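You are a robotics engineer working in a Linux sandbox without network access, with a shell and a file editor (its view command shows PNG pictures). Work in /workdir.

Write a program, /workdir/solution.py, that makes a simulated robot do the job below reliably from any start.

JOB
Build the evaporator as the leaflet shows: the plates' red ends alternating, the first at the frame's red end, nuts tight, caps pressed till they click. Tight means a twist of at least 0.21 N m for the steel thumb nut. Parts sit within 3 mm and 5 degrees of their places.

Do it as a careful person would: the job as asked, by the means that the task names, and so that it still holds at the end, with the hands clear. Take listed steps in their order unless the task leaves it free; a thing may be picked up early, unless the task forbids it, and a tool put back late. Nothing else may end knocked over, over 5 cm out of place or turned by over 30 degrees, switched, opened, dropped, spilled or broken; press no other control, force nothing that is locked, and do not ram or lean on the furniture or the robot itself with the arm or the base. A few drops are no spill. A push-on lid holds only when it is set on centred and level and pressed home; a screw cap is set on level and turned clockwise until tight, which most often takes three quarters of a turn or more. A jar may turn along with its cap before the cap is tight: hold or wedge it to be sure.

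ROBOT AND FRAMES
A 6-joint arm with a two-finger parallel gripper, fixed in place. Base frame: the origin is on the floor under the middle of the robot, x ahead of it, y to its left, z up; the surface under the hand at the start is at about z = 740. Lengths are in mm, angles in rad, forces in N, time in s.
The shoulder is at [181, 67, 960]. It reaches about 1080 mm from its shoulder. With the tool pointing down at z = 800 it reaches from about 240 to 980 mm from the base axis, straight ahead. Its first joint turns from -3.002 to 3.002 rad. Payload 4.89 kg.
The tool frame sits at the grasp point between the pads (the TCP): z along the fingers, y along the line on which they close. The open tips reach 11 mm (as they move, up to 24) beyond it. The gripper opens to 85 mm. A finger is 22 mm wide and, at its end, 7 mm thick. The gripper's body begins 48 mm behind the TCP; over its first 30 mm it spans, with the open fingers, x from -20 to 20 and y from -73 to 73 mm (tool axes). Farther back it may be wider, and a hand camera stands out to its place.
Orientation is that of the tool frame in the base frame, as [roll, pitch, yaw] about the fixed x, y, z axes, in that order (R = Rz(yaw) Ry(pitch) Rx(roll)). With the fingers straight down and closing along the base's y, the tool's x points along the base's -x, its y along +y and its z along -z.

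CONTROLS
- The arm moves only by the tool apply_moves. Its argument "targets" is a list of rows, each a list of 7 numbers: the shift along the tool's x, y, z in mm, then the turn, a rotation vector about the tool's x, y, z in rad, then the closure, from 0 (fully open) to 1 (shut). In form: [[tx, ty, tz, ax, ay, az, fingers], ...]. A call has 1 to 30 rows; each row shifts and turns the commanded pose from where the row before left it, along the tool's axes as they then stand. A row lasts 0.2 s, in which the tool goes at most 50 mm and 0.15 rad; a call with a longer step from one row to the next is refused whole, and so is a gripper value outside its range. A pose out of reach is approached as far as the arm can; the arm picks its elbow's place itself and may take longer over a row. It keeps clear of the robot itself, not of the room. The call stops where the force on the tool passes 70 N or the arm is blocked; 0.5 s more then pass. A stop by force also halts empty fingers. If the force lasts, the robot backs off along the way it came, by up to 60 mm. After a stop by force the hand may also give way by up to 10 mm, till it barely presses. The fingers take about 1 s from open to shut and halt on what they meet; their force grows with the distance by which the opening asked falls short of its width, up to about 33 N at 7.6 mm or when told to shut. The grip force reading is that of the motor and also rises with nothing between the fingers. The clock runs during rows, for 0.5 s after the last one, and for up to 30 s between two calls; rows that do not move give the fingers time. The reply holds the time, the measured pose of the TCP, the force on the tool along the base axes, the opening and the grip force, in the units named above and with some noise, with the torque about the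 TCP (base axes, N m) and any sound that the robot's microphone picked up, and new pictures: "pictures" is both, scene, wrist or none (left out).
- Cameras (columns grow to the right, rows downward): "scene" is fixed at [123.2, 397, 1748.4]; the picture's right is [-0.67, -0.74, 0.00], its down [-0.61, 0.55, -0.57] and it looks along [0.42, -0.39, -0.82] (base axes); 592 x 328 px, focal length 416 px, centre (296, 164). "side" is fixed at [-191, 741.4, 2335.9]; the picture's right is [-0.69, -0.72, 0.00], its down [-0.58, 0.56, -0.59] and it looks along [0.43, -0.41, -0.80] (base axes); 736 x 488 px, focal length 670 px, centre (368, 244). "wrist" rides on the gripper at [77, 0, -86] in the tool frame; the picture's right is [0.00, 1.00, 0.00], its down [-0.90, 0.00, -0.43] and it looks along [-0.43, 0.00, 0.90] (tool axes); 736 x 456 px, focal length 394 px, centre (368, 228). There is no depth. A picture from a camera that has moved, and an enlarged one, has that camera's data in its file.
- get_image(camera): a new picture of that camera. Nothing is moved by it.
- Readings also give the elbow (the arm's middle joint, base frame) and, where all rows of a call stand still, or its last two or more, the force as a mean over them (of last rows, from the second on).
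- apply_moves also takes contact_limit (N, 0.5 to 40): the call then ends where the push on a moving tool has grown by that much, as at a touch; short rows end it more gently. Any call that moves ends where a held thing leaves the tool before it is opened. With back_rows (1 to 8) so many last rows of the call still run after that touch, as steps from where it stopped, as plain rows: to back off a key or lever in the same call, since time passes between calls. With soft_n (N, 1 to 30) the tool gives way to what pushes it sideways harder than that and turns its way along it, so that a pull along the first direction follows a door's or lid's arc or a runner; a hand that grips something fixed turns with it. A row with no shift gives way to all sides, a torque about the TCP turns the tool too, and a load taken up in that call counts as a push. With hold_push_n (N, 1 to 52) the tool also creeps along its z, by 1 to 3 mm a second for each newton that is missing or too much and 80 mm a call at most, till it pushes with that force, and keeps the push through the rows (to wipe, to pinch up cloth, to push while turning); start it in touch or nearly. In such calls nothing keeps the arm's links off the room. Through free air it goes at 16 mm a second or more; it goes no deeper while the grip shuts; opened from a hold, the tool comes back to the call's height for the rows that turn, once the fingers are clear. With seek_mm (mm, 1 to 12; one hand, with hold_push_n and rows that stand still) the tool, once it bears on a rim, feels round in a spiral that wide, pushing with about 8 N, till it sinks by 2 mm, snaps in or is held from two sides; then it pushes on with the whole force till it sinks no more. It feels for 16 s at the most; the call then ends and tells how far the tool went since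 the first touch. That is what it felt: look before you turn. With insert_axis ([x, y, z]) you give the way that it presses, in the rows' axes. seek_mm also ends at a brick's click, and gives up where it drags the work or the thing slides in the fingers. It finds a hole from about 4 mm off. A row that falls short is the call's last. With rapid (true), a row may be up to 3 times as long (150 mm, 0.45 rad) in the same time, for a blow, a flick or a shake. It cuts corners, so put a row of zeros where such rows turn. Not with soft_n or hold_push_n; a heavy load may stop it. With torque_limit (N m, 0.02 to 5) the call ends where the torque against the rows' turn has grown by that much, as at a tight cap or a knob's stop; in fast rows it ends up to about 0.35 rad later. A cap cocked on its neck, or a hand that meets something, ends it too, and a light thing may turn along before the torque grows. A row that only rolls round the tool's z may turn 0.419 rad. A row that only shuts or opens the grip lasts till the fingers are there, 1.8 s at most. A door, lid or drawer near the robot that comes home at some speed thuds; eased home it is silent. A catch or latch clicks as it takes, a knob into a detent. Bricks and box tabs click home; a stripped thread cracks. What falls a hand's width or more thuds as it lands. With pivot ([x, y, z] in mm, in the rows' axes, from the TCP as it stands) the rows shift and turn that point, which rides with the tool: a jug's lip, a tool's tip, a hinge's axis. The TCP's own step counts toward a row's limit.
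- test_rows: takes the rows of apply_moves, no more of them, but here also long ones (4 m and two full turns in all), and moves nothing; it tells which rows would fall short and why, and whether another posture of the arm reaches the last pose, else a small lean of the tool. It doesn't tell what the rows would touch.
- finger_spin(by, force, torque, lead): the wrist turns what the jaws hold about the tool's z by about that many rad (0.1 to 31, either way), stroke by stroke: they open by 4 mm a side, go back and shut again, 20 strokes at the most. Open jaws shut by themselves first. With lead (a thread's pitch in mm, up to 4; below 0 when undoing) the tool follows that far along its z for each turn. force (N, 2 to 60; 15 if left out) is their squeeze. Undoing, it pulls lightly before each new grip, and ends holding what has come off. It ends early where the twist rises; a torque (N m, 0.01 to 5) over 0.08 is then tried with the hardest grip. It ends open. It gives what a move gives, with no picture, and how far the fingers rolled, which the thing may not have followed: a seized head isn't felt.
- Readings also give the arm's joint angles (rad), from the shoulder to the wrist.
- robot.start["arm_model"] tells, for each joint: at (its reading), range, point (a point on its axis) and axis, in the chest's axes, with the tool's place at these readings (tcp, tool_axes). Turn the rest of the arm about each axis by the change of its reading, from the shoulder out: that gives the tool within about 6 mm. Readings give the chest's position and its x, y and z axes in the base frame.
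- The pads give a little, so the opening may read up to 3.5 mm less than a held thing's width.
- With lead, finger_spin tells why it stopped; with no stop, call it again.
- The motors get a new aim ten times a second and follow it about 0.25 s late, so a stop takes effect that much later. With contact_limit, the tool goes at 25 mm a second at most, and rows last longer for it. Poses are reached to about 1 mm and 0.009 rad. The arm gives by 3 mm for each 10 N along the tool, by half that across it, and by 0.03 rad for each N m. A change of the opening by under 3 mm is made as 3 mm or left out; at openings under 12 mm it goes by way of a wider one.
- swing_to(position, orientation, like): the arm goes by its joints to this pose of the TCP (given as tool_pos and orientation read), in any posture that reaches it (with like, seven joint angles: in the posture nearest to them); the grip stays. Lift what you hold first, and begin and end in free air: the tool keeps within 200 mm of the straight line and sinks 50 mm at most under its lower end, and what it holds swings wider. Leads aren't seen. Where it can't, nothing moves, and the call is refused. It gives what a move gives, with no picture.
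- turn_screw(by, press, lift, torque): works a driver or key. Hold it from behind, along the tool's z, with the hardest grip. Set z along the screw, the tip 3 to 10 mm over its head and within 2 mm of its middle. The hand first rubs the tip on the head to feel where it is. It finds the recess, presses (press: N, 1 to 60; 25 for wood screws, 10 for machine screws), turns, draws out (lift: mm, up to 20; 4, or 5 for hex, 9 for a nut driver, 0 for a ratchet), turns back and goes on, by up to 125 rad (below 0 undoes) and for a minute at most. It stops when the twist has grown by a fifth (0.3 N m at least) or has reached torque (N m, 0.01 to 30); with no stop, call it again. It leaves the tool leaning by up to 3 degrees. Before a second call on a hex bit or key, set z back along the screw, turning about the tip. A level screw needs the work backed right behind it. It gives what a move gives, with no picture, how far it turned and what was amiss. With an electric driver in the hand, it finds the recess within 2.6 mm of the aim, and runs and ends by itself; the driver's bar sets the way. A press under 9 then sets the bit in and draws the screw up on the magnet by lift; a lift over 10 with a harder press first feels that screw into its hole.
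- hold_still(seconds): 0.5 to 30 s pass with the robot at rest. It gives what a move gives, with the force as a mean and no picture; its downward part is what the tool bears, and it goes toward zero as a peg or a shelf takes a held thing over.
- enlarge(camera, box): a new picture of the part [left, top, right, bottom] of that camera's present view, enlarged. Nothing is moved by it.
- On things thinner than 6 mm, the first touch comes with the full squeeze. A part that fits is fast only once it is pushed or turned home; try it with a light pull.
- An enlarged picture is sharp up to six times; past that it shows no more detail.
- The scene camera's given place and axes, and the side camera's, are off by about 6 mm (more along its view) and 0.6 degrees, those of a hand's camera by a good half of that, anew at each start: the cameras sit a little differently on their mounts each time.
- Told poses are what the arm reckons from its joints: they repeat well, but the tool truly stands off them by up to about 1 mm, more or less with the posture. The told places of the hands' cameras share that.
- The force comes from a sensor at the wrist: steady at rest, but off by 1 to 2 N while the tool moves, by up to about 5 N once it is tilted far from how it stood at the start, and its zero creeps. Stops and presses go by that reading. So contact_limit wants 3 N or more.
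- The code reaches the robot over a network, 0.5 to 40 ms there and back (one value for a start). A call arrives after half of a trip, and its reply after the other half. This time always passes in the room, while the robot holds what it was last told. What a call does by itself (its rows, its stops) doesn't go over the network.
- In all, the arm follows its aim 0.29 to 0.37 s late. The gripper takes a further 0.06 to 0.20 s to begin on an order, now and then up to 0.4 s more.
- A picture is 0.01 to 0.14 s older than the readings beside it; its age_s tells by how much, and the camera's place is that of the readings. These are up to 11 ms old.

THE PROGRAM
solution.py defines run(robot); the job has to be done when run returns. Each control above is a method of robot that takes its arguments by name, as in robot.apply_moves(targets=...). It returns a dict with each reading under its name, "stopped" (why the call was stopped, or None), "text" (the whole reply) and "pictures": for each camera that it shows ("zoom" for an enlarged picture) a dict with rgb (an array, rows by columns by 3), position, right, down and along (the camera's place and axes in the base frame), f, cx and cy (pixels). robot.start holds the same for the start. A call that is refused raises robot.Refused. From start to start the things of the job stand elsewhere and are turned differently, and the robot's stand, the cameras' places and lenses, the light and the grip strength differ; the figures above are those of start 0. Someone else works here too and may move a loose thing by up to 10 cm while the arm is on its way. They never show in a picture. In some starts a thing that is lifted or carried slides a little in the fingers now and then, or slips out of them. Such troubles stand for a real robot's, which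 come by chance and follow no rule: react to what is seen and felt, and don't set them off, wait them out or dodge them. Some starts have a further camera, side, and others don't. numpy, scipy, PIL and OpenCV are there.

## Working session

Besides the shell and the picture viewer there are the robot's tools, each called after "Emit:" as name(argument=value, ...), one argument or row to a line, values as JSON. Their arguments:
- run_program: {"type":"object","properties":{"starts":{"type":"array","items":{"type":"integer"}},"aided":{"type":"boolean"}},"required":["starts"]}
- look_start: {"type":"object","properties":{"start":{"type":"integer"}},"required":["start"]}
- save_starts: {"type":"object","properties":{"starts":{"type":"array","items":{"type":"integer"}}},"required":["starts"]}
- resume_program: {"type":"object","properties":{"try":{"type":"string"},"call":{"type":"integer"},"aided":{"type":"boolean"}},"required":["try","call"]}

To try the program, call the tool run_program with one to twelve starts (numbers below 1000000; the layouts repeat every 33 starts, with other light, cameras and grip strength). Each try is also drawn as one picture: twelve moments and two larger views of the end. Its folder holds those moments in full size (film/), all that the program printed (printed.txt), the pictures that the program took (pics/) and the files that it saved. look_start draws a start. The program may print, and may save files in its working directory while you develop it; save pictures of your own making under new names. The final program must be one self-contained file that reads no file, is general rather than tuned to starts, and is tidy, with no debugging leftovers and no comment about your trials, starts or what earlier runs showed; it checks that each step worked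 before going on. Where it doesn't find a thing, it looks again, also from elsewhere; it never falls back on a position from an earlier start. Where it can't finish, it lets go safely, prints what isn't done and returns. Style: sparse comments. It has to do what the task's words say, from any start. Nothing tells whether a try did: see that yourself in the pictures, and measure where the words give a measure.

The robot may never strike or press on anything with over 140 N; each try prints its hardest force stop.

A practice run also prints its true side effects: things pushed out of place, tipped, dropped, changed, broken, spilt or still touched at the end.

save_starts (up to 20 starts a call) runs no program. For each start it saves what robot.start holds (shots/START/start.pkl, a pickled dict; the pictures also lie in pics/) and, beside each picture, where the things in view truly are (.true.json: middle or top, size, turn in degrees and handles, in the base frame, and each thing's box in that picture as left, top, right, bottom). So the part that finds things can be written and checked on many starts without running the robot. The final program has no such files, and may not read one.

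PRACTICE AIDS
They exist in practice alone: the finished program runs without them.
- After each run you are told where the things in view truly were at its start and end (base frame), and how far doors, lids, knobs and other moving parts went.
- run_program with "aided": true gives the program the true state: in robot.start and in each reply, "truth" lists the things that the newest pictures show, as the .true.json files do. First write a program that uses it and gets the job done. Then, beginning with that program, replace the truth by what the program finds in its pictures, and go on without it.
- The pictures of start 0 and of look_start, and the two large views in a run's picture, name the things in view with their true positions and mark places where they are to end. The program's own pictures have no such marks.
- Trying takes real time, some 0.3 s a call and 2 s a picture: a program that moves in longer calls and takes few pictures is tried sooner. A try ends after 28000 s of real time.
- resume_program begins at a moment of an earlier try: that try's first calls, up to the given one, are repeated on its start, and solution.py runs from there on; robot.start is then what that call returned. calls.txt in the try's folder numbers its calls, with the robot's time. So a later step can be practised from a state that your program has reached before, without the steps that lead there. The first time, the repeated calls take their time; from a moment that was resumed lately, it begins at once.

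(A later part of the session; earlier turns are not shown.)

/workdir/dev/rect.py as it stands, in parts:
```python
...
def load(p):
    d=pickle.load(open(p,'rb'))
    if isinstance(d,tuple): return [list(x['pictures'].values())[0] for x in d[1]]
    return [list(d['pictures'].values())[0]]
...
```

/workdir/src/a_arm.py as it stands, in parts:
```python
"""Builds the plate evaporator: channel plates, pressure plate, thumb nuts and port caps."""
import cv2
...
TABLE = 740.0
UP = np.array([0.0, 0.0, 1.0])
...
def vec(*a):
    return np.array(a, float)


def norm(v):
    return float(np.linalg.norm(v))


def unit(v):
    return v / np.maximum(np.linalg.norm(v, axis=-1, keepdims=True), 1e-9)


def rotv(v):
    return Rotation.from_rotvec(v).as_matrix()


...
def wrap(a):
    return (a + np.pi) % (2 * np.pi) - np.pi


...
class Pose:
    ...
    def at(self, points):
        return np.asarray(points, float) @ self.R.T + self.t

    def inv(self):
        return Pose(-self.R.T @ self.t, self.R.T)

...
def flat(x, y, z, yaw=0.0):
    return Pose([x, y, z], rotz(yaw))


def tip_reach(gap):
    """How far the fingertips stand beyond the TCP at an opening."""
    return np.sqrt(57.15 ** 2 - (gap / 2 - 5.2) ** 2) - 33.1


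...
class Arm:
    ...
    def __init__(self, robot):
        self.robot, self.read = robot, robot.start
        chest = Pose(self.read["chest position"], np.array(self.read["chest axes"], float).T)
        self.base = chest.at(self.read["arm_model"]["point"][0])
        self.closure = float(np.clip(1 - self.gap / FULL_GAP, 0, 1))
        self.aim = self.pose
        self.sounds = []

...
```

View /workdir/m1.png

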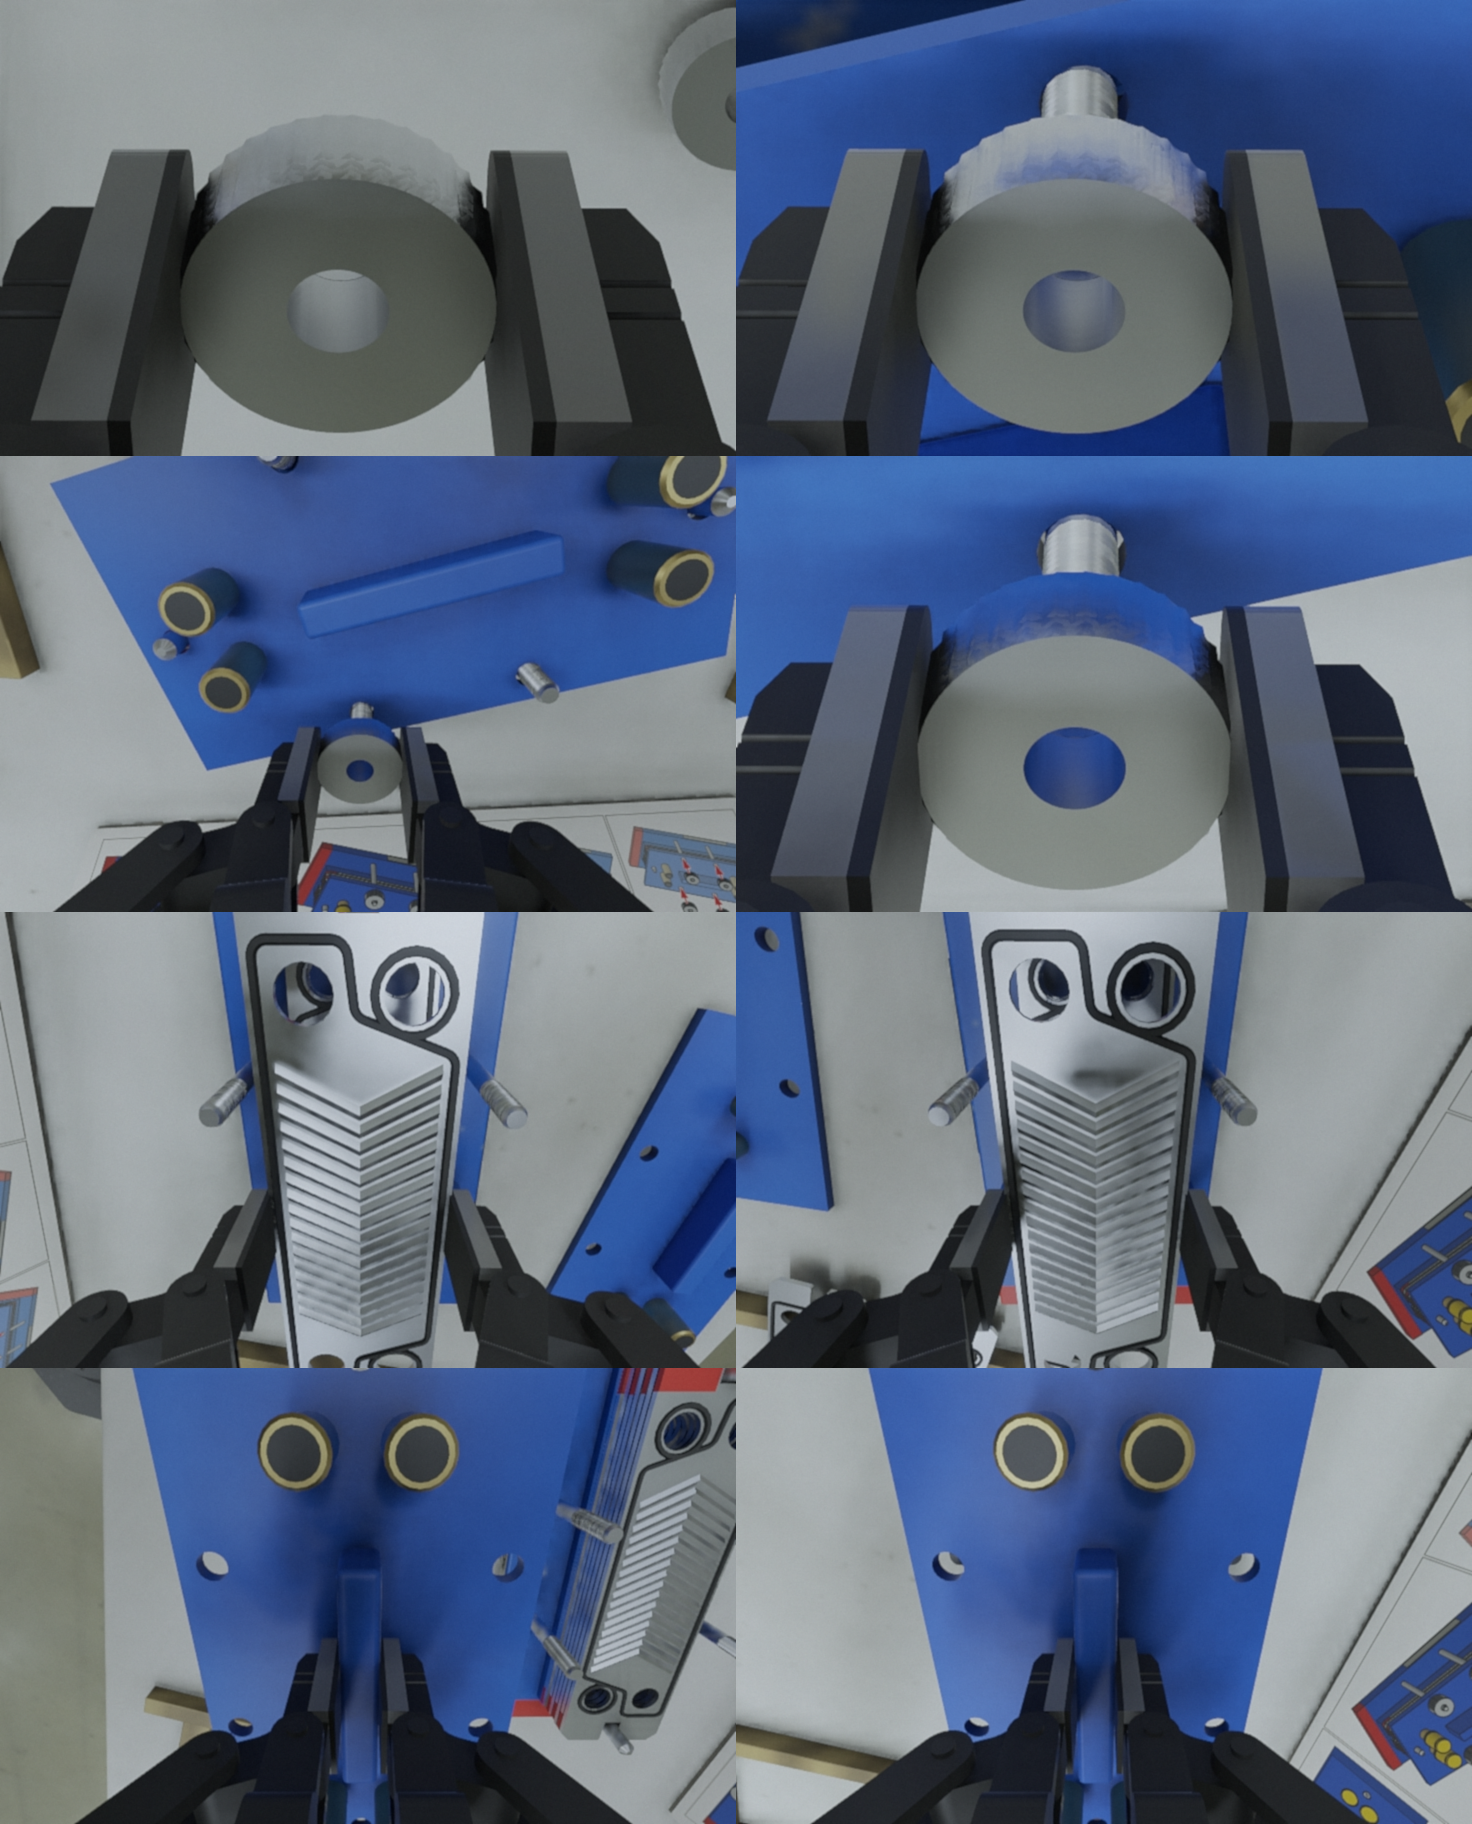

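```bash
cd /workdir && cat > src/b_see.py <<'EOF'
# ---------------------------------------------------------------- the parts' edges

BLUE, RED, YELLOW, DARK, BEAD, ANY = range(6)
LEAST_STEP = vec(0.12, 0.12, 0.12, 0.12, 0.15, 0.05)


def samples(points, tangents, kind, low, fillet):
    """Rows of: point, the point that counts instead where its wall faces the camera, tangent, fillet, kind."""
    return np.column_stack([points, low, tangents, np.tile([fillet, kind], (len(points), 1))])


def line(a, b, z, kind, n, wall=0.0, fillet=0.0):
    """An edge that has its colour on the left."""
    a, b = vec(*a, z), vec(*b, z)
    points = a + np.outer((np.arange(n) + 0.5) / n, b - a)
    return samples(points, np.tile(unit(b - a), (n, 1)), kind, points - wall * UP, fillet)


def ring(x, y, z, radius, kind, n, wall=0.0, flare=0.0, hole=False):
    a = (np.arange(n) + 0.5) * 2 * np.pi / n
    out = np.column_stack([np.cos(a), np.sin(a), 0 * a])
    points = vec(x, y, z) + radius * out
    return samples(points, np.cross(UP, out) * (-1 if hole else 1), kind, points + flare * out - wall * UP, 0)


def box(low, high):
    return vec(*low), vec(*high)


STUDS = [(-33, -46), (33, 46), (33, -46), (-33, 46)]
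PORTS = [(69, -13.5), (69, 13.5), (-69, -13.5), (-69, 13.5)]
RACK, BED, STUD_TOP, PLATE_PITCH, PLATES = 14.0, 24.0, 81.0, 4.0, 8
COVER_TOP, PORT_TOP = 6.0, 32.0


def frame_edges():
    rim = dict(wall=7.6, fillet=1.5)
    return np.vstack([line((-114, -58), (100, -58), 12.9, BLUE, 50, **rim),
                      line((100, 58), (-114, 58), 12.9, BLUE, 50, **rim),
                      line((-118.2, 55), (-118.2, -55), 12.9, BLUE, 40, **rim),
                      line((118.2, -55), (118.2, 55), 12.9, RED, 30, **rim),
                      line((103.8, -55), (103.8, 55), 14.4, BLUE, 30)]
                     + [ring(x, y, STUD_TOP, 3.1, ANY, 16) for x, y in STUDS])


def plate_edges():
    edges = [line((-76, -25.2), (76, -25.2), 3, BEAD, 40), line((50, 25.1), (-50, 25.1), 3, BEAD, 28),
             line((83.5, 26), (83.5, 8), 3.7, RED, 8), line((83.5, -8), (83.5, -26), 3.7, RED, 8),
             line((100, 8), (100, 21), 3.7, RED, 6, wall=3), line((100, -21), (100, -8), 3.7, RED, 6, wall=3)]
    for s in (-1, 1):
        edges += [line((s * 80.9, -21), (s * 80.9, -7), 3, BEAD, 8), line((s * 55.1, 22), (s * 62.9, 2), 3, BEAD, 8),
                  line((s * 67, -1.4), (s * 77, -2.6), 3, BEAD, 5), ring(s * 68.9, 13.4, 3, 9.77, BEAD, 24)]
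    return np.vstack(edges)


def cover_edges():
    z = COVER_TOP
    return np.vstack([line((-102, -57), (102, -57), z, BLUE, 50, z), line((102, 57), (-102, 57), z, BLUE, 50, z),
                      line((-105, 54), (-105, -54), z, BLUE, 30, z), line((105, -54), (105, 54), z, BLUE, 30, z)]
                     + [ring(x, y, PORT_TOP, 5.5, DARK, 24) for x, y in PORTS])


class Part:
    """A kind of part; its origin is the middle of its underside, and x points to its red end."""

    def __init__(self, name, edges, half, width, round_=False):
        self.name, self.edges, self.width, self.round = name, edges, width, round_
        self.box = box((-half[0], -half[1], 0), half)
        self.height = half[2]


FRAME = Part("frame", frame_edges(), (120, 60, 14), 120)
PLATE = Part("channel plate", plate_edges(), (100, 28, 4), 56)
COVER = Part("pressure plate", cover_edges(), (105, 57, 6), 12)
NUT = Part("nut", np.vstack([ring(0, 0, 15, 13.2, ANY, 36), ring(0, 0, 15, 4.25, ANY, 24)]), (14, 14, 15), 27.5, True)
CAP = Part("cap", ring(0, 0, 17.5, 10.6, YELLOW, 48, wall=17, flare=0.4), (11, 11, 18), 21.6, True)


def finger_boxes(gap):
    y, z = gap / 2, tip_reach(gap)
    one = [((-12, y - 0.5, z - 40), (12, y + 8.5, z + 0.5)), ((-15, y + 2, z - 80), (15, y + 19, z - 8)),
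           ((-21, y - 8, -60), (21, y + 26, z - 42)), ((-15, y, -70), (15, 75, z - 52))]
    return [box(lo, hi) for lo, hi in one] + [box((lo[0], -hi[1], lo[2]), (hi[0], -lo[1], hi[2])) for lo, hi in one]


# ---------------------------------------------------------------- pictures

class View:
    def __init__(self, picture, mount, screens, white=None):
        self.f, self.centre = picture["f"], vec(picture["cx"] - 0.5, picture["cy"] - 0.5)
        self.told = Pose(picture["position"], np.array([picture["right"], picture["down"], picture["along"]], float).T)
        self.remount(mount)
        self.screens = screens
        rgb = picture["rgb"].astype(np.float32)
        light = rgb.mean(2)
        grey = rgb[(np.ptp(rgb, axis=2) < 0.3 * light) & (light > 80)]
        self.white = white if white is not None else np.median(grey, 0) if len(grey) > 2000 else vec(170, 170, 170)
        self.rgb = rgb / (self.white * 150 / self.white.mean()).astype(np.float32)
        r, g, b = cv2.split(self.rgb)
        dark = -np.log((r + g + b) / 3 + 0.15)
        self.layers = [b - r, r - g, g - b, dark, dark, np.log(self.rgb + 0.15)]

    def remount(self, mount):
        self.camera = self.told @ Pose(mount[:3], rotv(mount[3:]))

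    def pixels(self, points):
        p = self.camera.inv().at(points)
        return self.f * p[..., :2] / np.maximum(p[..., 2:], 1) + self.centre

    def rays(self, uv):
        uv = np.asarray(uv, float)
        return np.concatenate([(uv - self.centre) / self.f, np.ones(uv.shape[:-1] + (1,))], -1) @ self.camera.R.T

    def on_level(self, uv, z):
        d = self.rays(uv)
        return self.camera.t + d * (z - self.camera.t[2]) / np.minimum(d[..., 2:], -0.05)

    def inside(self, uv):
        h, w = self.rgb.shape[:2]
        return ((uv > 1) & (uv < [w - 2, h - 2])).all(-1)

    def shows(self, points, screens=()):
        """Which points lie in the picture with no known box in front of them."""
        points = np.atleast_2d(points)
        seen = self.inside(self.pixels(points))
        for pose, (low, high) in [*self.screens, *screens]:
            local = pose.inv()
            eye = local.at(self.camera.t)
            way = local.at(points) - eye + 1e-9
            a, b = (low - eye) / way, (high - eye) / way
            seen &= np.maximum(np.minimum(a, b).max(1), 0) > np.minimum(np.maximum(a, b).min(1), 1)
        return seen

    def match(self, edges, pose, reach, screens=()):
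        """Looks across each edge for its like. Gives the model points, the normals of the planes through the
        camera and the edges found, which were found, which should show, and a pixel's size."""
        eye = self.camera.t
        P, T, kind = pose.at(edges[:, :3]), edges[:, 6:9] @ pose.R.T, edges[:, 10].astype(int)
        facing = (np.cross(T, pose.R[:, 2]) * (eye - P)).sum(1) > 0
        P = np.where(facing[:, None], pose.at(edges[:, 3:6]), P)
        out = unit(np.cross(T, eye - P))
        P = P + out * edges[:, 9:10]
        pixel = float(np.median(np.linalg.norm(P - eye, axis=1))) / self.f
        step, blur = pixel / 2, max(0.9 * pixel, reach / 8)
        k = int((reach + 3 * max(blur, 1)) / step)
        s = np.arange(-k, k + 1) * step
        uv = self.pixels(P[:, None] + out[:, None] * s[:, None]).astype(np.float32)
        shown = self.inside(uv).all(1) & self.shows(P + out, screens) & self.shows(P - out, screens)
        score = np.zeros(uv.shape[:2])
        for c in np.unique(kind):
            i = kind == c
            cut = cv2.remap(self.layers[c], uv[i, :, 0], uv[i, :, 1], cv2.INTER_LINEAR).astype(float)
            if c == BEAD:
                sigma = max(blur, 0.9) / step
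                score[i] = -2 * sigma ** 2 * gaussian_filter1d(cut, sigma, axis=1, order=2, mode="nearest")
            else:
                slope = -2.5 * blur / step * gaussian_filter1d(cut, blur / step, axis=1, order=1, mode="nearest")
                score[i] = np.sqrt((slope ** 2).mean(2)) if c == ANY else slope
        rows = np.arange(len(P))
        peak = np.zeros(score.shape, bool)
        peak[:, 1:-1] = (score[:, 1:-1] >= score[:, :-2]) & (score[:, 1:-1] > score[:, 2:])
        peak &= (np.abs(s) <= reach) & (score > LEAST_STEP[kind, None])
        j = np.argmax(np.where(peak, score * (1 - 0.4 * (s / reach) ** 2), -1), 1).clip(1, 2 * k - 1)
        a, b, c = score[rows, j - 1], score[rows, j], score[rows, j + 1]
        offset = s[j] + step * np.clip(0.5 * (a - c) / np.minimum(a - 2 * b + c, -1e-9), -1, 1)
        normal = unit(np.cross(T, eye - P - out * offset[:, None]))
        return P, normal, shown & peak.any(1), shown, pixel


def solve(J, miss, scale, hold, held=0.0):
    """A robust least-squares step; `hold` ties each unknown to where it was at first, `held` ago."""
    x = np.zeros(J.shape[1])
    for spread in (4, 2, 1, 1):
        w = 1 / (1 + ((miss + J @ x) / (spread * scale)) ** 2)
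        x = -np.linalg.solve(J.T @ (J * w[:, None]) + np.diag(hold ** 2), J.T @ (w * miss) + hold ** 2 * held)
    return x


def pose_terms(pose, P, normal):
    local = normal @ pose.R
    return np.hstack([local, np.cross(pose.inv().at(P), local)])


FIXED = 1e5
LEVEL = vec(0.02, 0.02, FIXED, FIXED, FIXED, 1)
RAISED = vec(0.02, 0.02, 0.05, FIXED, FIXED, 1)
TILTED = vec(0.02, 0.02, 0.05, 2, 2, 1)
ROUND = vec(0.02, 0.02, FIXED, FIXED, FIXED, FIXED)
WIDE, NEAR = (9, 6, 4, 2.5, 1.5, 1.2), (4, 2.5, 1.5, 1.2)


class Fit:
    """A part's pose fitted to the edges in some views, and the share of its visible edges that agree."""

    def __init__(self, part, pose, views, hold, reaches=WIDE, screens=()):
        moved = np.zeros(6)
        for reach in reaches:
            J, miss, shown, pixel = [], [], 0, 0
            for view in views:
                pixel = norm(pose.t - view.camera.t) / view.f
                P, normal, found, visible, pixel = view.match(part.edges, pose, max(reach, 1.6 * pixel), screens)
                J.append(pose_terms(pose, P[found], normal[found]))
                miss.append((normal * (P - view.camera.t)).sum(1)[found])
                shown += visible.sum()
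            J, miss = np.vstack(J), np.concatenate(miss)
            x = solve(J, miss, max(reach / 5, pixel / 3), hold, moved)
            pose, moved = pose @ Pose(x[:3], rotv(x[3:])), moved + x
        agree = np.abs(miss + J @ x) < max(0.45, 0.7 * pixel)
        self.part, self.pose, self.pixel = part, pose, pixel
        self.count, self.share = int(agree.sum()), agree.sum() / max(shown, 1)
        self.firmness = float(np.linalg.eigvalsh(J[agree, :2].T @ J[agree, :2])[0])

    def good(self, share=0.6, firmness=5.0):
        return self.share >= share and self.firmness >= firmness


def calibrate(views, things):
    """The hand camera's true place on its mount, from several views of parts that lie flat on the table."""
    mount, poses = np.zeros(6), [pose for _, pose in things]
    hold = np.concatenate([[0.3, 0.3, 0.3, 60, 60, 60]] + [LEVEL] * len(things))
    for reach in (7, 5, 3, 2, 1.5, 1.2):
        rows, miss = [], []
        for view in views:
            for i, (part, _) in enumerate(things):
                P, normal, found, _, _ = view.match(part.edges, poses[i], reach)
                P, normal = P[found], normal[found]
                J = np.zeros((len(P), len(hold)))
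                J[:, :6], J[:, 6 * i + 6:6 * i + 12] = -pose_terms(view.camera, P, normal), pose_terms(poses[i], P, normal)
                rows.append(J)
                miss.append((normal * (P - view.camera.t)).sum(1))
        x = solve(np.vstack(rows), np.concatenate(miss), reach / 4, hold, np.r_[mount, np.zeros(len(hold) - 6)])
        mount = mount + x[:6]
        poses = [pose @ Pose(d[:3], rotv(d[3:])) for pose, d in zip(poses, x[6:].reshape(-1, 6))]
        for view in views:
            view.remount(mount)
    return mount, poses


# ---------------------------------------------------------------- finding parts

def patches(view, colour, z):
    """Patches of a colour, laid on the level z: middle, length, width, and the heading of the long side."""
    r, g, b = cv2.split(cv2.GaussianBlur(view.rgb, (0, 0), 0.7))
    mask = {RED: (r > 1.45 * g) & (r - g > 0.15), BLUE: (b > 1.4 * r) & (b - r > 0.12) & (b > 1.1 * g),
            YELLOW: (g > 1.7 * b) & (g - b > 0.2) & (g > 0.72 * r)}[colour]
    for contour in cv2.findContours(mask.astype(np.uint8), cv2.RETR_EXTERNAL, cv2.CHAIN_APPROX_NONE)[0]:
        if len(contour) >= 12:
            points = view.on_level(contour[:, 0], z)[:, :2].astype(np.float32)
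            middle, (length, width), angle = cv2.minAreaRect(points)
            yield vec(*middle, z), max(length, width), min(length, width), np.radians(angle + 90 * (width > length))


def guess_frames(view):
    for middle, length, width, heading in patches(view, RED, TABLE + 12):
        if 50 < length < 135 and width < 34:
            for side in (-1, 1):
                for slide in [0] if length > 110 else [length / 2 - 60, 60 - length / 2]:
                    yield flat(*middle[:2], TABLE, heading + side * np.pi / 2) @ Pose([-112, slide, 0])


def guess_plates(view):
    for z in (TABLE + RACK, TABLE):
        tabs = [p[0] for p in patches(view, RED, z + 3.7) if 13 < p[1] < 30 and p[2] > 8]
        for a in tabs:
            for b in tabs:
                if 29 < norm(a - b) < 39:
                    yield flat(*(a + b)[:2] / 2, z, np.arctan2(*(a - b)[1::-1]) + np.pi / 2) @ Pose([-91.5, 0, 0])


def guess_covers(view):
    for middle, length, width, heading in patches(view, BLUE, TABLE + COVER_TOP):
        if 150 < length < 235 and 90 < width < 135:
            for slide in [0] if length > 200 else [length / 2 - 105, 105 - length / 2]:
                yield flat(*middle[:2], TABLE, heading) @ Pose([slide, 0, 0])


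def guess_caps(view):
    for middle, length, width, _ in patches(view, YELLOW, TABLE + 9):
        if 17 < width < 32 and length < 48:
            yield flat(*middle[:2], TABLE)


def guess_nuts(view, z=TABLE):
    """Dark spots of a bore's size in an even grey ring."""
    h, w = view.rgb.shape[:2]
    corners = view.on_level([[0, 0], [w, 0], [0, h], [w, h]], z)[:, :2]
    low = np.maximum(corners.min(0), view.camera.t[:2] - 550)
    high = np.minimum(corners.max(0), view.camera.t[:2] + 550)
    x, y = np.meshgrid(np.arange(low[0], high[0]), np.arange(low[1], high[1]))
    uv = view.pixels(np.dstack([x, y, np.full(x.shape, z + NUT.height)])).astype(np.float32)
    dark, tint = (cv2.remap(layer, uv[..., 0], uv[..., 1], cv2.INTER_LINEAR)
                  for layer in (view.layers[DARK], np.abs(view.layers[BLUE])))
    radius = np.hypot(*np.mgrid[-12:13, -12:13])

    def mean(image, inner, outer):
        kernel = ((radius >= inner) & (radius <= outer)).astype(np.float32)
        return cv2.filter2D(image, -1, kernel / kernel.sum())

    around = mean(dark, 6.5, 11)
    uneven = np.sqrt(np.maximum(mean(dark ** 2, 6.5, 11) - around ** 2, 0))
    score = (mean(dark, 0, 3.3) - around - 1.5 * uneven) * view.inside(uv) * (mean(tint, 6.5, 11) < 0.15)
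    rows, cols = np.nonzero((score > 0.08) & (score == cv2.dilate(score, np.ones((15, 15), np.uint8))))
    for i in np.argsort(-score[rows, cols])[:14]:
        yield flat(x[rows[i], cols[i]], y[rows[i], cols[i]], z)


def find(part, view, screens=()):
    """All parts of a kind that a view shows, the surest first."""
    guess = {FRAME: guess_frames, PLATE: guess_plates, COVER: guess_covers, NUT: guess_nuts, CAP: guess_caps}[part]
    fits = []
    for pose in guess(view):
        if part.round:
            fit = Fit(part, pose, [view], ROUND, NEAR if part is CAP else NEAR[1:], screens)
        else:
            fit = Fit(part, pose, [view], LEVEL, WIDE, screens)
        if part is PLATE and fit.good(0.35):
            fit = Fit(part, fit.pose, [view], RAISED, NEAR, screens)
        if fit.good() and fit.count > 0.33 * len(part.edges):
            fits.append(fit)
    kept = []
    for fit in sorted(fits, key=lambda f: -f.count):
        if all(norm((fit.pose.t - other.pose.t)[:2]) > 15 for other in kept):
            kept.append(fit)
    return kept

EOF
cat > dev/t1.py <<'EOF'
import sys,pickle,glob,time
exec(open('src/a_arm.py').read()); exec(open('src/b_see.py').read())
def tool(r): return Pose(r['tool_pos'],Rotation.from_euler('xyz',r['orientation']).as_matrix())
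def mk(e,i=0,mount=np.zeros(6),white=None):
    r,L=e; return View(L[i],mount,[(tool(r),b) for b in finger_boxes(r['finger_gap'])],white)
NAMES={FRAME:'frame',PLATE:'channel',COVER:'pressure',NUT:'nut',CAP:'cap'}
if __name__=='__main__':
  for f in sorted(glob.glob('runs/014_*/data.pkl')):
    d=pickle.load(open(f,'rb')); t0=time.time()
    V={k:mk(e) for k,e in d.items() if k not in('truth','start')}
    line_=f[9:17]
    for part in NAMES:
        T=[np.array(t['centre']) for t in d['truth'] if NAMES[part] in t['name']]
        hits=[0]*len(T); false=[]; sh=[]
        for k in ('s1','s3','s4','s5','s6'):
            for ft in find(part,V[k]):
                e=[norm((ft.pose.t-t)[:2]) for t in T]
                if min(e)<10: hits[int(np.argmin(e))]+=1; sh.append(ft.share)
                else: false.append((k,ft.pose.t.round().tolist(),round(ft.share,2)))
        line_+=f' | {NAMES[part]} {"".join(map(str,hits))} {np.min(sh or [0]):.2f}/{np.median(sh or [0]):.2f} {false or ""}'
    print(line_,round(time.time()-t0,1))
EOF
python3 dev/t1.py 2>&1 | sed 's/np.float64//g'
```

```text
start1/d | frame 0 0.00/0.00  | channel 13132232 0.97/0.98  | pressure 0 0.00/0.00  | nut 0112 0.93/0.97  | cap 23 1.00/1.00 [('s1', [79.0, -858.0, 740.0], (1.0)), ('s1', [77.0, -760.0, 740.0], (1.0)), ('s5', [80.0, -861.0, 740.0], (1.0)), ('s5', [78.0, -764.0, 740.0], (1.0)), ('s6', [75.0, -862.0, 740.0], (1.0)), ('s6', [73.0, -765.0, 740.0], (1.0))] 3.0
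start11/ | frame 3 0.62/0.93  | channel 11334342 0.97/0.99  | pressure 1 0.78/0.78  | nut 2311 0.70/0.97  | cap 22 1.00/1.00 [('s5', [185.0, -780.0, 740.0], (1.0)), ('s6', [375.0, -908.0, 740.0], (1.0)), ('s6', [184.0, -781.0, 740.0], (1.0))] 3.3
start12/ | frame 3 0.75/0.79  | channel 43324141 0.91/0.98  | pressure 3 0.80/0.99  | nut 2231 0.75/0.89 [('s4', [432.0, -703.0, 740.0], (0.63)), ('s5', [607.0, -365.0, 740.0], (0.65))] | cap 22 0.95/1.00 [('s5', [245.0, -888.0, 740.0], (1.0)), ('s6', [316.0, -926.0, 740.0], (1.0)), ('s6', [246.0, -885.0, 740.0], (1.0))] 3.0
start16/ | frame 0 0.00/0.00  | channel 13433240 0.83/0.98  | pressure 1 0.76/0.76  | nut 3222 0.78/0.97 [('s1', [512.0, -701.0, 740.0], (0.68))] | cap 22 1.00/1.00 [('s1', [288.0, -844.0, 740.0], (1.0)), ('s5', [355.0, -848.0, 740.0], (1.0)), ('s5', [289.0, -849.0, 740.0], (1.0)), ('s6', [351.0, -850.0, 740.0], (1.0)), ('s6', [285.0, -851.0, 740.0], (1.0))] 2.9
start19/ | frame 3 0.74/0.77  | channel 10123323 0.97/0.98  | pressure 1 1.00/1.00  | nut 1232 0.72/0.92 [('s5', [730.0, -298.0, 740.0], (0.6))] | cap 11 0.77/0.84 [('s1', [312.0, -753.0, 740.0], (1.0)), ('s5', [365.0, -870.0, 740.0], (1.0)), ('s5', [311.0, -755.0, 740.0], (1.0)), ('s6', [366.0, -870.0, 740.0], (1.0)), ('s6', [312.0, -755.0, 740.0], (1.0))] 2.9
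start2/d | frame 1 0.68/0.68  | channel 13133222 0.95/0.98 [('s1', [216.0, -662.0, 746.0], (0.71))] | pressure 0 0.00/0.00  | nut 1010 0.62/0.71 [('s1', [737.0, -324.0, 740.0], (0.6)), ('s4', [862.0, -355.0, 740.0], (0.77)), ('s4', [722.0, -227.0, 740.0], (0.75))] | cap 23 0.92/1.00 [('s1', [65.0, -817.0, 740.0], (1.0)), ('s5', [65.0, -813.0, 740.0], (1.0)), ('s5', [197.0, -873.0, 740.0], (0.96)), ('s6', [204.0, -871.0, 740.0], (1.0)), ('s6', [71.0, -811.0, 740.0], (1.0))] 2.8
start20/ | frame 3 0.64/0.66  | channel 12132222 0.97/0.98  | pressure 1 0.86/0.86  | nut 1222 0.70/0.83  | cap 23 0.94/1.00 [('s5', [245.0, -882.0, 740.0], (1.0)), ('s5', [330.0, -993.0, 740.0], (1.0)), ('s6', [247.0, -882.0, 740.0], (1.0))] 2.7
start26/ | frame 0 0.00/0.00  | channel 22233242 0.85/0.98  | pressure 1 0.75/0.75  | nut 2221 0.82/0.93 [('s1', [889.0, -168.0, 740.0], (0.97)), ('s1', [833.0, -127.0, 740.0], (0.95)), ('s1', [492.0, -596.0, 740.0], (0.6))] | cap 13 0.94/0.98 [('s1', [359.0, -743.0, 740.0], (1.0)), ('s1', [349.0, -861.0, 740.0], (1.0)), ('s5', [348.0, -863.0, 740.0], (1.0)), ('s5', [358.0, -746.0, 740.0], (1.0)), ('s6', [344.0, -862.0, 740.0], (1.0)), ('s6', [354.0, -745.0, 740.0], (1.0))] 3.0
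start3/d | frame 2 0.75/0.75  | channel 11124342 0.90/0.99  | pressure 1 0.80/0.80  | nut 2222 0.73/0.88 [('s1', [784.0, -246.0, 740.0], (1.0)), ('s1', [724.0, -209.0, 740.0], (1.0))] | cap 22 1.00/1.00 [('s5', [225.0, -951.0, 740.0], (1.0)), ('s5', [187.0, -893.0, 740.0], (1.0)), ('s6', [224.0, -943.0, 740.0], (1.0)), ('s6', [185.0, -886.0, 740.0], (1.0))] 2.8
start32/ | frame 1 0.71/0.71  | channel 11434332 0.79/0.95 [('s1', [854.0, -354.0, 745.0], (0.86))] | pressure 1 0.65/0.65  | nut 2321 0.70/0.93  | cap 22 0.85/0.98 [('s5', [399.0, -896.0, 740.0], (1.0)), ('s5', [308.0, -882.0, 740.0], (1.0)), ('s6', [306.0, -879.0, 740.0], (0.98)), ('s6', [397.0, -893.0, 740.0], (0.81))] 2.8
start4/d | frame 1 0.68/0.68  | channel 10111343 0.95/0.98  | pressure 0 0.00/0.00  | nut 1321 0.73/0.92 [('s3', [943.0, -232.0, 740.0], (0.8)), ('s3', [832.0, -254.0, 740.0], (0.7))] | cap 11 0.90/0.93 [('s5', [250.0, -956.0, 740.0], (1.0)), ('s5', [166.0, -772.0, 740.0], (1.0)), ('s5', [132.0, -679.0, 740.0], (1.0)), ('s6', [254.0, -950.0, 740.0], (1.0)), ('s6', [170.0, -768.0, 740.0], (1.0))] 2.5
start9/d | frame 2 0.73/0.77  | channel 11322333 0.92/0.98  | pressure 1 0.68/0.68  | nut 1013 0.63/0.75  | cap 02 0.83/0.92 [('s5', [336.0, -835.0, 740.0], (1.0)), ('s5', [494.0, -706.0, 740.0], (0.96)), ('s6', [333.0, -839.0, 740.0], (1.0)), ('s6', [491.0, -710.0, 740.0], (1.0))] 2.8
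```

```bash
cd /workdir && python3 - <<'EOF'
s=open('src/b_see.py').read()
s=s.replace("""        if part is PLATE and fit.good(0.35):
            fit = Fit(part, fit.pose, [view], RAISED, NEAR, screens)
""","""        if not part.round and fit.good(0.2):
            fit = Fit(part, fit.pose, [view], RAISED if part is PLATE else TILTED, NEAR, screens)
""")
open('src/b_see.py','w').write(s)
EOF
cat > dev/t2.py <<'EOF'
exec(open('dev/t1.py').read().split("if __name__")[0])
np.set_printoptions(precision=2,suppress=True,linewidth=200)
CAL={}
for f in sorted(glob.glob('runs/014_*/data.pkl')):
    d=pickle.load(open(f,'rb')); t0=time.time()
    V={k:mk(e) for k,e in d.items() if k not in('truth','start')}
    n=[[len(find(p,V[k])) for k in ('s1','s4','s5','c0')] for p in (FRAME,COVER)]
    th=[]
    for p in (FRAME,COVER):
        L=[x for k in ('c0','s1','s4','s5') for x in find(p,V[k])]
        if L: th.append((p,flat(*L[0].pose.t[:2],TABLE,L[0].pose.yaw)))
    views=[V['c%d'%i] for i in range(6)]
    m,poses=calibrate(views,th); CAL[f]=m
    T=[[t for t in d['truth'] if NAMES[p] in t['name']][0] for p,_ in th]
    print(f[9:17],n,m[:3],np.degrees(m[3:]),[((po.t-t['centre'])[:2].round(1).tolist(),round(np.degrees(wrap(2*(po.yaw-np.radians(t['yaw'])))/2),1)) for po,t in zip(poses,T)])
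    print('     ',' '.join('%.2f(%.1f,%.1f)'%(x.share,*(x.pose.t-poses[0].t)[:2]) for x in [Fit(FRAME,poses[0],[v],LEVEL,NEAR) for v in views]))
    m2,_=calibrate([mk(d[k]) for k in('c0','c2','c3','c4')],th[:1])
    print('      frame only 4 views diff',(m2-m)[:3],np.degrees(m2-m)[3:])
pickle.dump(CAL,open('dev/cal14.pkl','wb'))
EOF
python3 dev/t2.py 2>&1 | sed 's/np.float64//g'
```

```text
start1/d [[1, 1, 1, 1], [1, 0, 0, 1]] [ 1.54 -0.12 -6.62] [-0.12  0.13  0.02] [([0.2, -0.6], (-0.6)), ([0.2, -0.2], (-0.4))]
      0.79(0.1,-0.1) 0.89(-0.1,0.1) 0.85(-0.3,-0.1) 0.85(0.1,-0.2) 0.83(0.0,0.2) 0.86(0.1,0.1)
      frame only 4 views diff [-0.17 -0.04 -0.  ] [0.   0.04 0.06]
start11/ [[0, 1, 1, 0], [1, 0, 0, 1]] [ 1.22 -0.35 -0.19] [-0.27 -0.22 -0.03] [([0.2, 0.3], (-0.1)), ([-0.3, 0.7], (-0.2))]
      0.78(-0.0,-0.1) 0.90(0.0,-0.2) 0.87(-0.1,-0.1) 0.87(0.0,0.1) 0.82(0.2,0.2) 0.82(-0.1,0.1)
      frame only 4 views diff [-0.22  0.04  0.14] [-0.01  0.06  0.  ]
start12/ [[1, 1, 1, 1], [1, 1, 1, 1]] [1.6  2.33 1.36] [ 0.08  0.21 -0.08] [([-1.2, -0.3], (-0.3)), ([-0.5, -0.9], (0.2))]
      0.77(0.0,0.1) 0.91(0.0,-0.0) 0.80(-0.0,-0.1) 0.87(-0.1,-0.1) 0.79(0.4,0.3) 0.85(-0.3,-0.1)
      frame only 4 views diff [-0.23 -0.01  0.17] [-0.04  0.05  0.24]
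start16/ [[1, 1, 1, 1], [1, 1, 0, 1]] [ 2.57 -2.36 -5.97] [-0.35  0.12 -0.34] [([-0.4, -0.1], (0.1)), ([-0.8, 0.4], (0.1))]
      0.80(0.0,-0.0) 0.88(-0.0,0.0) 0.82(-0.2,-0.3) 0.84(-0.0,0.0) 0.80(0.2,-0.2) 0.84(0.2,0.5)
      frame only 4 views diff [-0.18  0.21  0.21] [0.01 0.02 0.04]
start19/ [[1, 1, 1, 1], [1, 0, 0, 0]] [-3.37 -1.5   1.81] [-0.29 -0.11  0.38] [([-0.6, 1.6], (0.3)), ([-0.7, 2.0], (0.3))]
      0.81(-0.6,0.5) 0.71(-0.1,-0.1) 0.73(-0.1,-0.4) 0.74(0.1,0.0) 0.81(0.6,0.2) 0.81(0.1,0.3)
      frame only 4 views diff [ 0.14 -0.5   0.01] [-0.21 -0.04 -0.19]
start2/d [[1, 1, 0, 1], [1, 0, 0, 1]] [-1.96  1.04  9.98] [-0.03 -0.34  0.33] [([-0.4, 0.8], (0.4)), ([-0.2, -0.1], (-0.1))]
      0.85(-0.0,-0.1) 0.79(0.1,0.3) 0.73(-0.1,-0.2) 0.76(-0.1,0.0) 0.72(0.3,0.2) 0.78(0.3,0.3)
      frame only 4 views diff [0.04 0.26 0.05] [ 0.03  0.01 -0.05]
start20/ [[1, 1, 1, 1], [1, 0, 0, 1]] [ 2.16 -1.05  4.09] [-0.25 -0.   -0.1 ] [([-0.2, -0.2], (0.3)), ([-0.0, 0.2], (0.4))]
      0.75(-0.0,-0.0) 0.83(-0.1,-0.1) 0.82(-0.4,-0.5) 0.77(0.1,0.1) 0.78(-0.0,0.0) 0.80(0.1,0.2)
      frame only 4 views diff [ 0.07  0.13 -0.07] [ 0.01 -0.02 -0.08]
start26/ [[1, 1, 1, 1], [1, 1, 1, 1]] [ 3.83 -0.99 -4.64] [-0.36  0.03  0.33] [([-1.2, 0.5], (0.1)), ([-0.1, 0.6], (0.3))]
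      0.75(-0.2,0.1) 0.85(-0.2,-0.0) 0.83(-0.0,-0.3) 0.84(0.2,0.1) 0.75(0.2,-0.1) 0.86(-0.1,0.1)
      frame only 4 views diff [-0.14 -0.16  0.18] [-0.08  0.03 -0.11]
start3/d [[1, 1, 1, 1], [1, 0, 0, 1]] [ 4.6   1.6  -1.22] [-0.01  0.11  0.68] [([-0.5, -0.8], (-0.5)), ([0.2, -0.2], (0.1))]
      0.74(-0.1,0.2) 0.91(0.1,0.0) 0.85(-0.2,-0.3) 0.82(-0.1,0.0) 0.73(0.2,-0.1) 0.84(0.1,0.1)
      frame only 4 views diff [-0.23 -0.03  0.02] [-0.05  0.04  0.1 ]
start32/ [[0, 1, 1, 1], [1, 0, 0, 0]] [ 1.27 -2.14 -1.72] [-0.04  0.08  0.32] [([-0.5, -0.0], (-0.2)), ([0.4, -0.3], (-0.0))]
      0.68(0.1,-0.1) 0.80(-0.2,0.1) 0.81(-0.2,-0.3) 0.83(0.1,-0.1) 0.72(0.1,0.1) 0.80(0.1,0.0)
      frame only 4 views diff [-0.13  0.    0.07] [-0.01  0.04  0.13]
start4/d [[1, 0, 1, 0], [1, 0, 0, 1]] [ 2.16 -3.15  6.63] [0.16 0.27 0.27] [([-0.6, -1.2], (-0.3)), ([0.2, -0.4], (-0.6))]
      0.71(0.2,-0.2) 0.83(-0.4,-0.2) 0.81(-0.1,-0.1) 0.82(0.1,-0.2) 0.71(0.1,0.1) 0.85(0.0,0.2)
      frame only 4 views diff [-0.22 -0.05 -0.12] [0.   0.05 0.06]
start9/d [[1, 1, 1, 1], [1, 0, 0, 1]] [-0.73 -4.05 -4.97] [ 0.23 -0.02 -0.29] [([-0.7, 0.4], (-0.4)), ([-0.2, 0.7], (-0.4))]
      0.75(-0.1,0.1) 0.84(-0.3,0.1) 0.80(0.2,-0.0) 0.81(0.0,-0.3) 0.70(0.4,0.3) 0.76(0.0,0.2)
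      frame only 4 views diff [-0.35 -0.02  0.07] [-0.03  0.09  0.25]
```

```bash
cd /workdir && cat > dev/t3.py <<'EOF'
exec(open('dev/t1.py').read().split("if __name__")[0])
np.set_printoptions(precision=2,suppress=True,linewidth=200)
CAL=pickle.load(open('dev/cal14.pkl','rb'))
def draw(v,fit,reach=1.5,sc=2,screens=()):
    im=cv2.resize(np.clip(v.rgb[:,:,::-1]*150,0,255).astype(np.uint8),None,fx=sc,fy=sc,interpolation=cv2.INTER_CUBIC)
    P,n,found,shown,pix=v.match(fit.part.edges,fit.pose,reach,screens); r=(n*(P-v.camera.t)).sum(1)
    for p,f,s,e in zip(v.pixels(P),found,shown,r):
        cv2.circle(im,(int((p[0]+.5)*sc*4),int((p[1]+.5)*sc*4)),6,(255,0,255) if not s else (0,0,255) if not f else (0,255,0) if abs(e)<max(.45,.7*pix) else (0,200,255),-1,cv2.LINE_AA,2)
    return im
if __name__=='__main__':
  G={}
  for f in sorted(CAL):
    d=pickle.load(open(f,'rb'))
    V={k:mk(e,0,CAL[f]) for k,e in d.items() if k not in('truth','start')}
    for part,groups in ((FRAME,[50,50,40,30,30,64]),(COVER,[50,50,30,30,96])):
        L=[x for k in('c0','s1','s4','s5') for x in find(part,V[k])]
        views=[V['c%d'%i] for i in range(6)]
        ft=Fit(part,flat(*L[0].pose.t[:2],TABLE,L[0].pose.yaw),views,LEVEL)
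        gi=np.repeat(range(len(groups)),groups)
        for v in views:
            P,n,found,shown,pix=v.match(part.edges,ft.pose,1.5); r=-(n*(P-v.camera.t)).sum(1)
            T=part.edges[:,6:9]@ft.pose.R.T; w=unit(v.camera.t-P); face=(np.cross(T,UP)*w).sum(1)
            for g,a,ff,s,e in zip(gi,face,found,shown,r):
                if s: G.setdefault((part.name,g,int(np.digitize(a,[-.5,-.2,0,.2,.5]))),[]).append(e if ff else np.nan)
  for k in sorted(G):
    a=np.array(G[k]); print(k[0],k[1],k[2],len(a),'found %.2f med %.2f mad %.2f'%(np.isfinite(a).mean(),np.nanmedian(a),np.nanmedian(np.abs(a-np.nanmedian(a)))))
  ft=find(FRAME,V['c0'])[0]
  cv2.imwrite('m1.png',np.vstack([draw(V[k],Fit(FRAME,ft.pose,[V[k]],TILTED)) for k in('c3','c4')]))
EOF
python3 dev/t3.py 2>&1 | sed 's/np.float64//g'
```

```text
frame 0 0 171 found 0.92 med -0.13 mad 0.10
frame 0 1 1124 found 0.88 med 0.08 mad 0.11
frame 0 2 971 found 0.99 med 0.24 mad 0.09
frame 0 3 544 found 1.00 med -0.09 mad 0.12
frame 0 4 500 found 0.52 med -0.06 mad 0.11
frame 1 0 806 found 0.93 med -0.09 mad 0.08
frame 1 1 1872 found 0.90 med 0.08 mad 0.10
frame 1 2 241 found 0.99 med 0.17 mad 0.09
frame 1 3 100 found 1.00 med 0.02 mad 0.11
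frame 1 4 100 found 1.00 med 0.23 mad 0.36
frame 2 0 1061 found 0.92 med -0.18 mad 0.11
frame 2 1 575 found 0.95 med -0.03 mad 0.09
frame 2 2 27 found 1.00 med -0.01 mad 0.04
frame 3 0 862 found 0.92 med 0.06 mad 0.10
frame 3 1 290 found 0.94 med 0.12 mad 0.09
frame 4 0 733 found 0.52 med -0.12 mad 0.10
frame 4 1 508 found 0.93 med -0.03 mad 0.17
frame 4 2 29 found 1.00 med 0.02 mad 0.11
frame 5 0 431 found 0.96 med -0.02 mad 0.16
frame 5 1 1044 found 0.97 med -0.00 mad 0.20
frame 5 2 622 found 0.99 med 0.25 mad 0.28
frame 5 3 614 found 0.97 med 0.43 mad 0.44
frame 5 4 1010 found 0.94 med 0.32 mad 0.48
frame 5 5 368 found 0.98 med 0.46 mad 0.59
pressure plate 0 1 295 found 1.00 med 0.09 mad 0.05
pressure plate 0 2 305 found 1.00 med 0.17 mad 0.10
pressure plate 0 3 525 found 1.00 med -0.69 mad 0.15
pressure plate 0 4 1218 found 0.48 med -1.13 mad 0.21
pressure plate 0 5 346 found 0.92 med -0.33 mad 0.16
pressure plate 1 0 930 found 1.00 med -0.11 mad 0.09
pressure plate 1 1 257 found 1.00 med -0.13 mad 0.07
pressure plate 1 2 117 found 1.00 med -0.14 mad 0.09
pressure plate 2 0 201 found 0.99 med -0.01 mad 0.13
pressure plate 2 1 448 found 1.00 med -0.06 mad 0.07
pressure plate 2 2 85 found 1.00 med 0.02 mad 0.05
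pressure plate 2 3 38 found 1.00 med -0.02 mad 0.04
pressure plate 3 0 248 found 1.00 med -0.04 mad 0.12
pressure plate 3 1 442 found 1.00 med 0.02 mad 0.06
pressure plate 3 2 198 found 1.00 med -0.05 mad 0.07
pressure plate 3 3 130 found 1.00 med -0.18 mad 0.16
pressure plate 4 0 388 found 1.00 med 0.06 mad 0.16
pressure plate 4 1 688 found 1.00 med 0.02 mad 0.12
pressure plate 4 2 549 found 1.00 med 0.01 mad 0.11
pressure plate 4 3 571 found 1.00 med -0.06 mad 0.13
pressure plate 4 4 664 found 1.00 med -0.08 mad 0.13
pressure plate 4 5 355 found 1.00 med -0.18 mad 0.15
```

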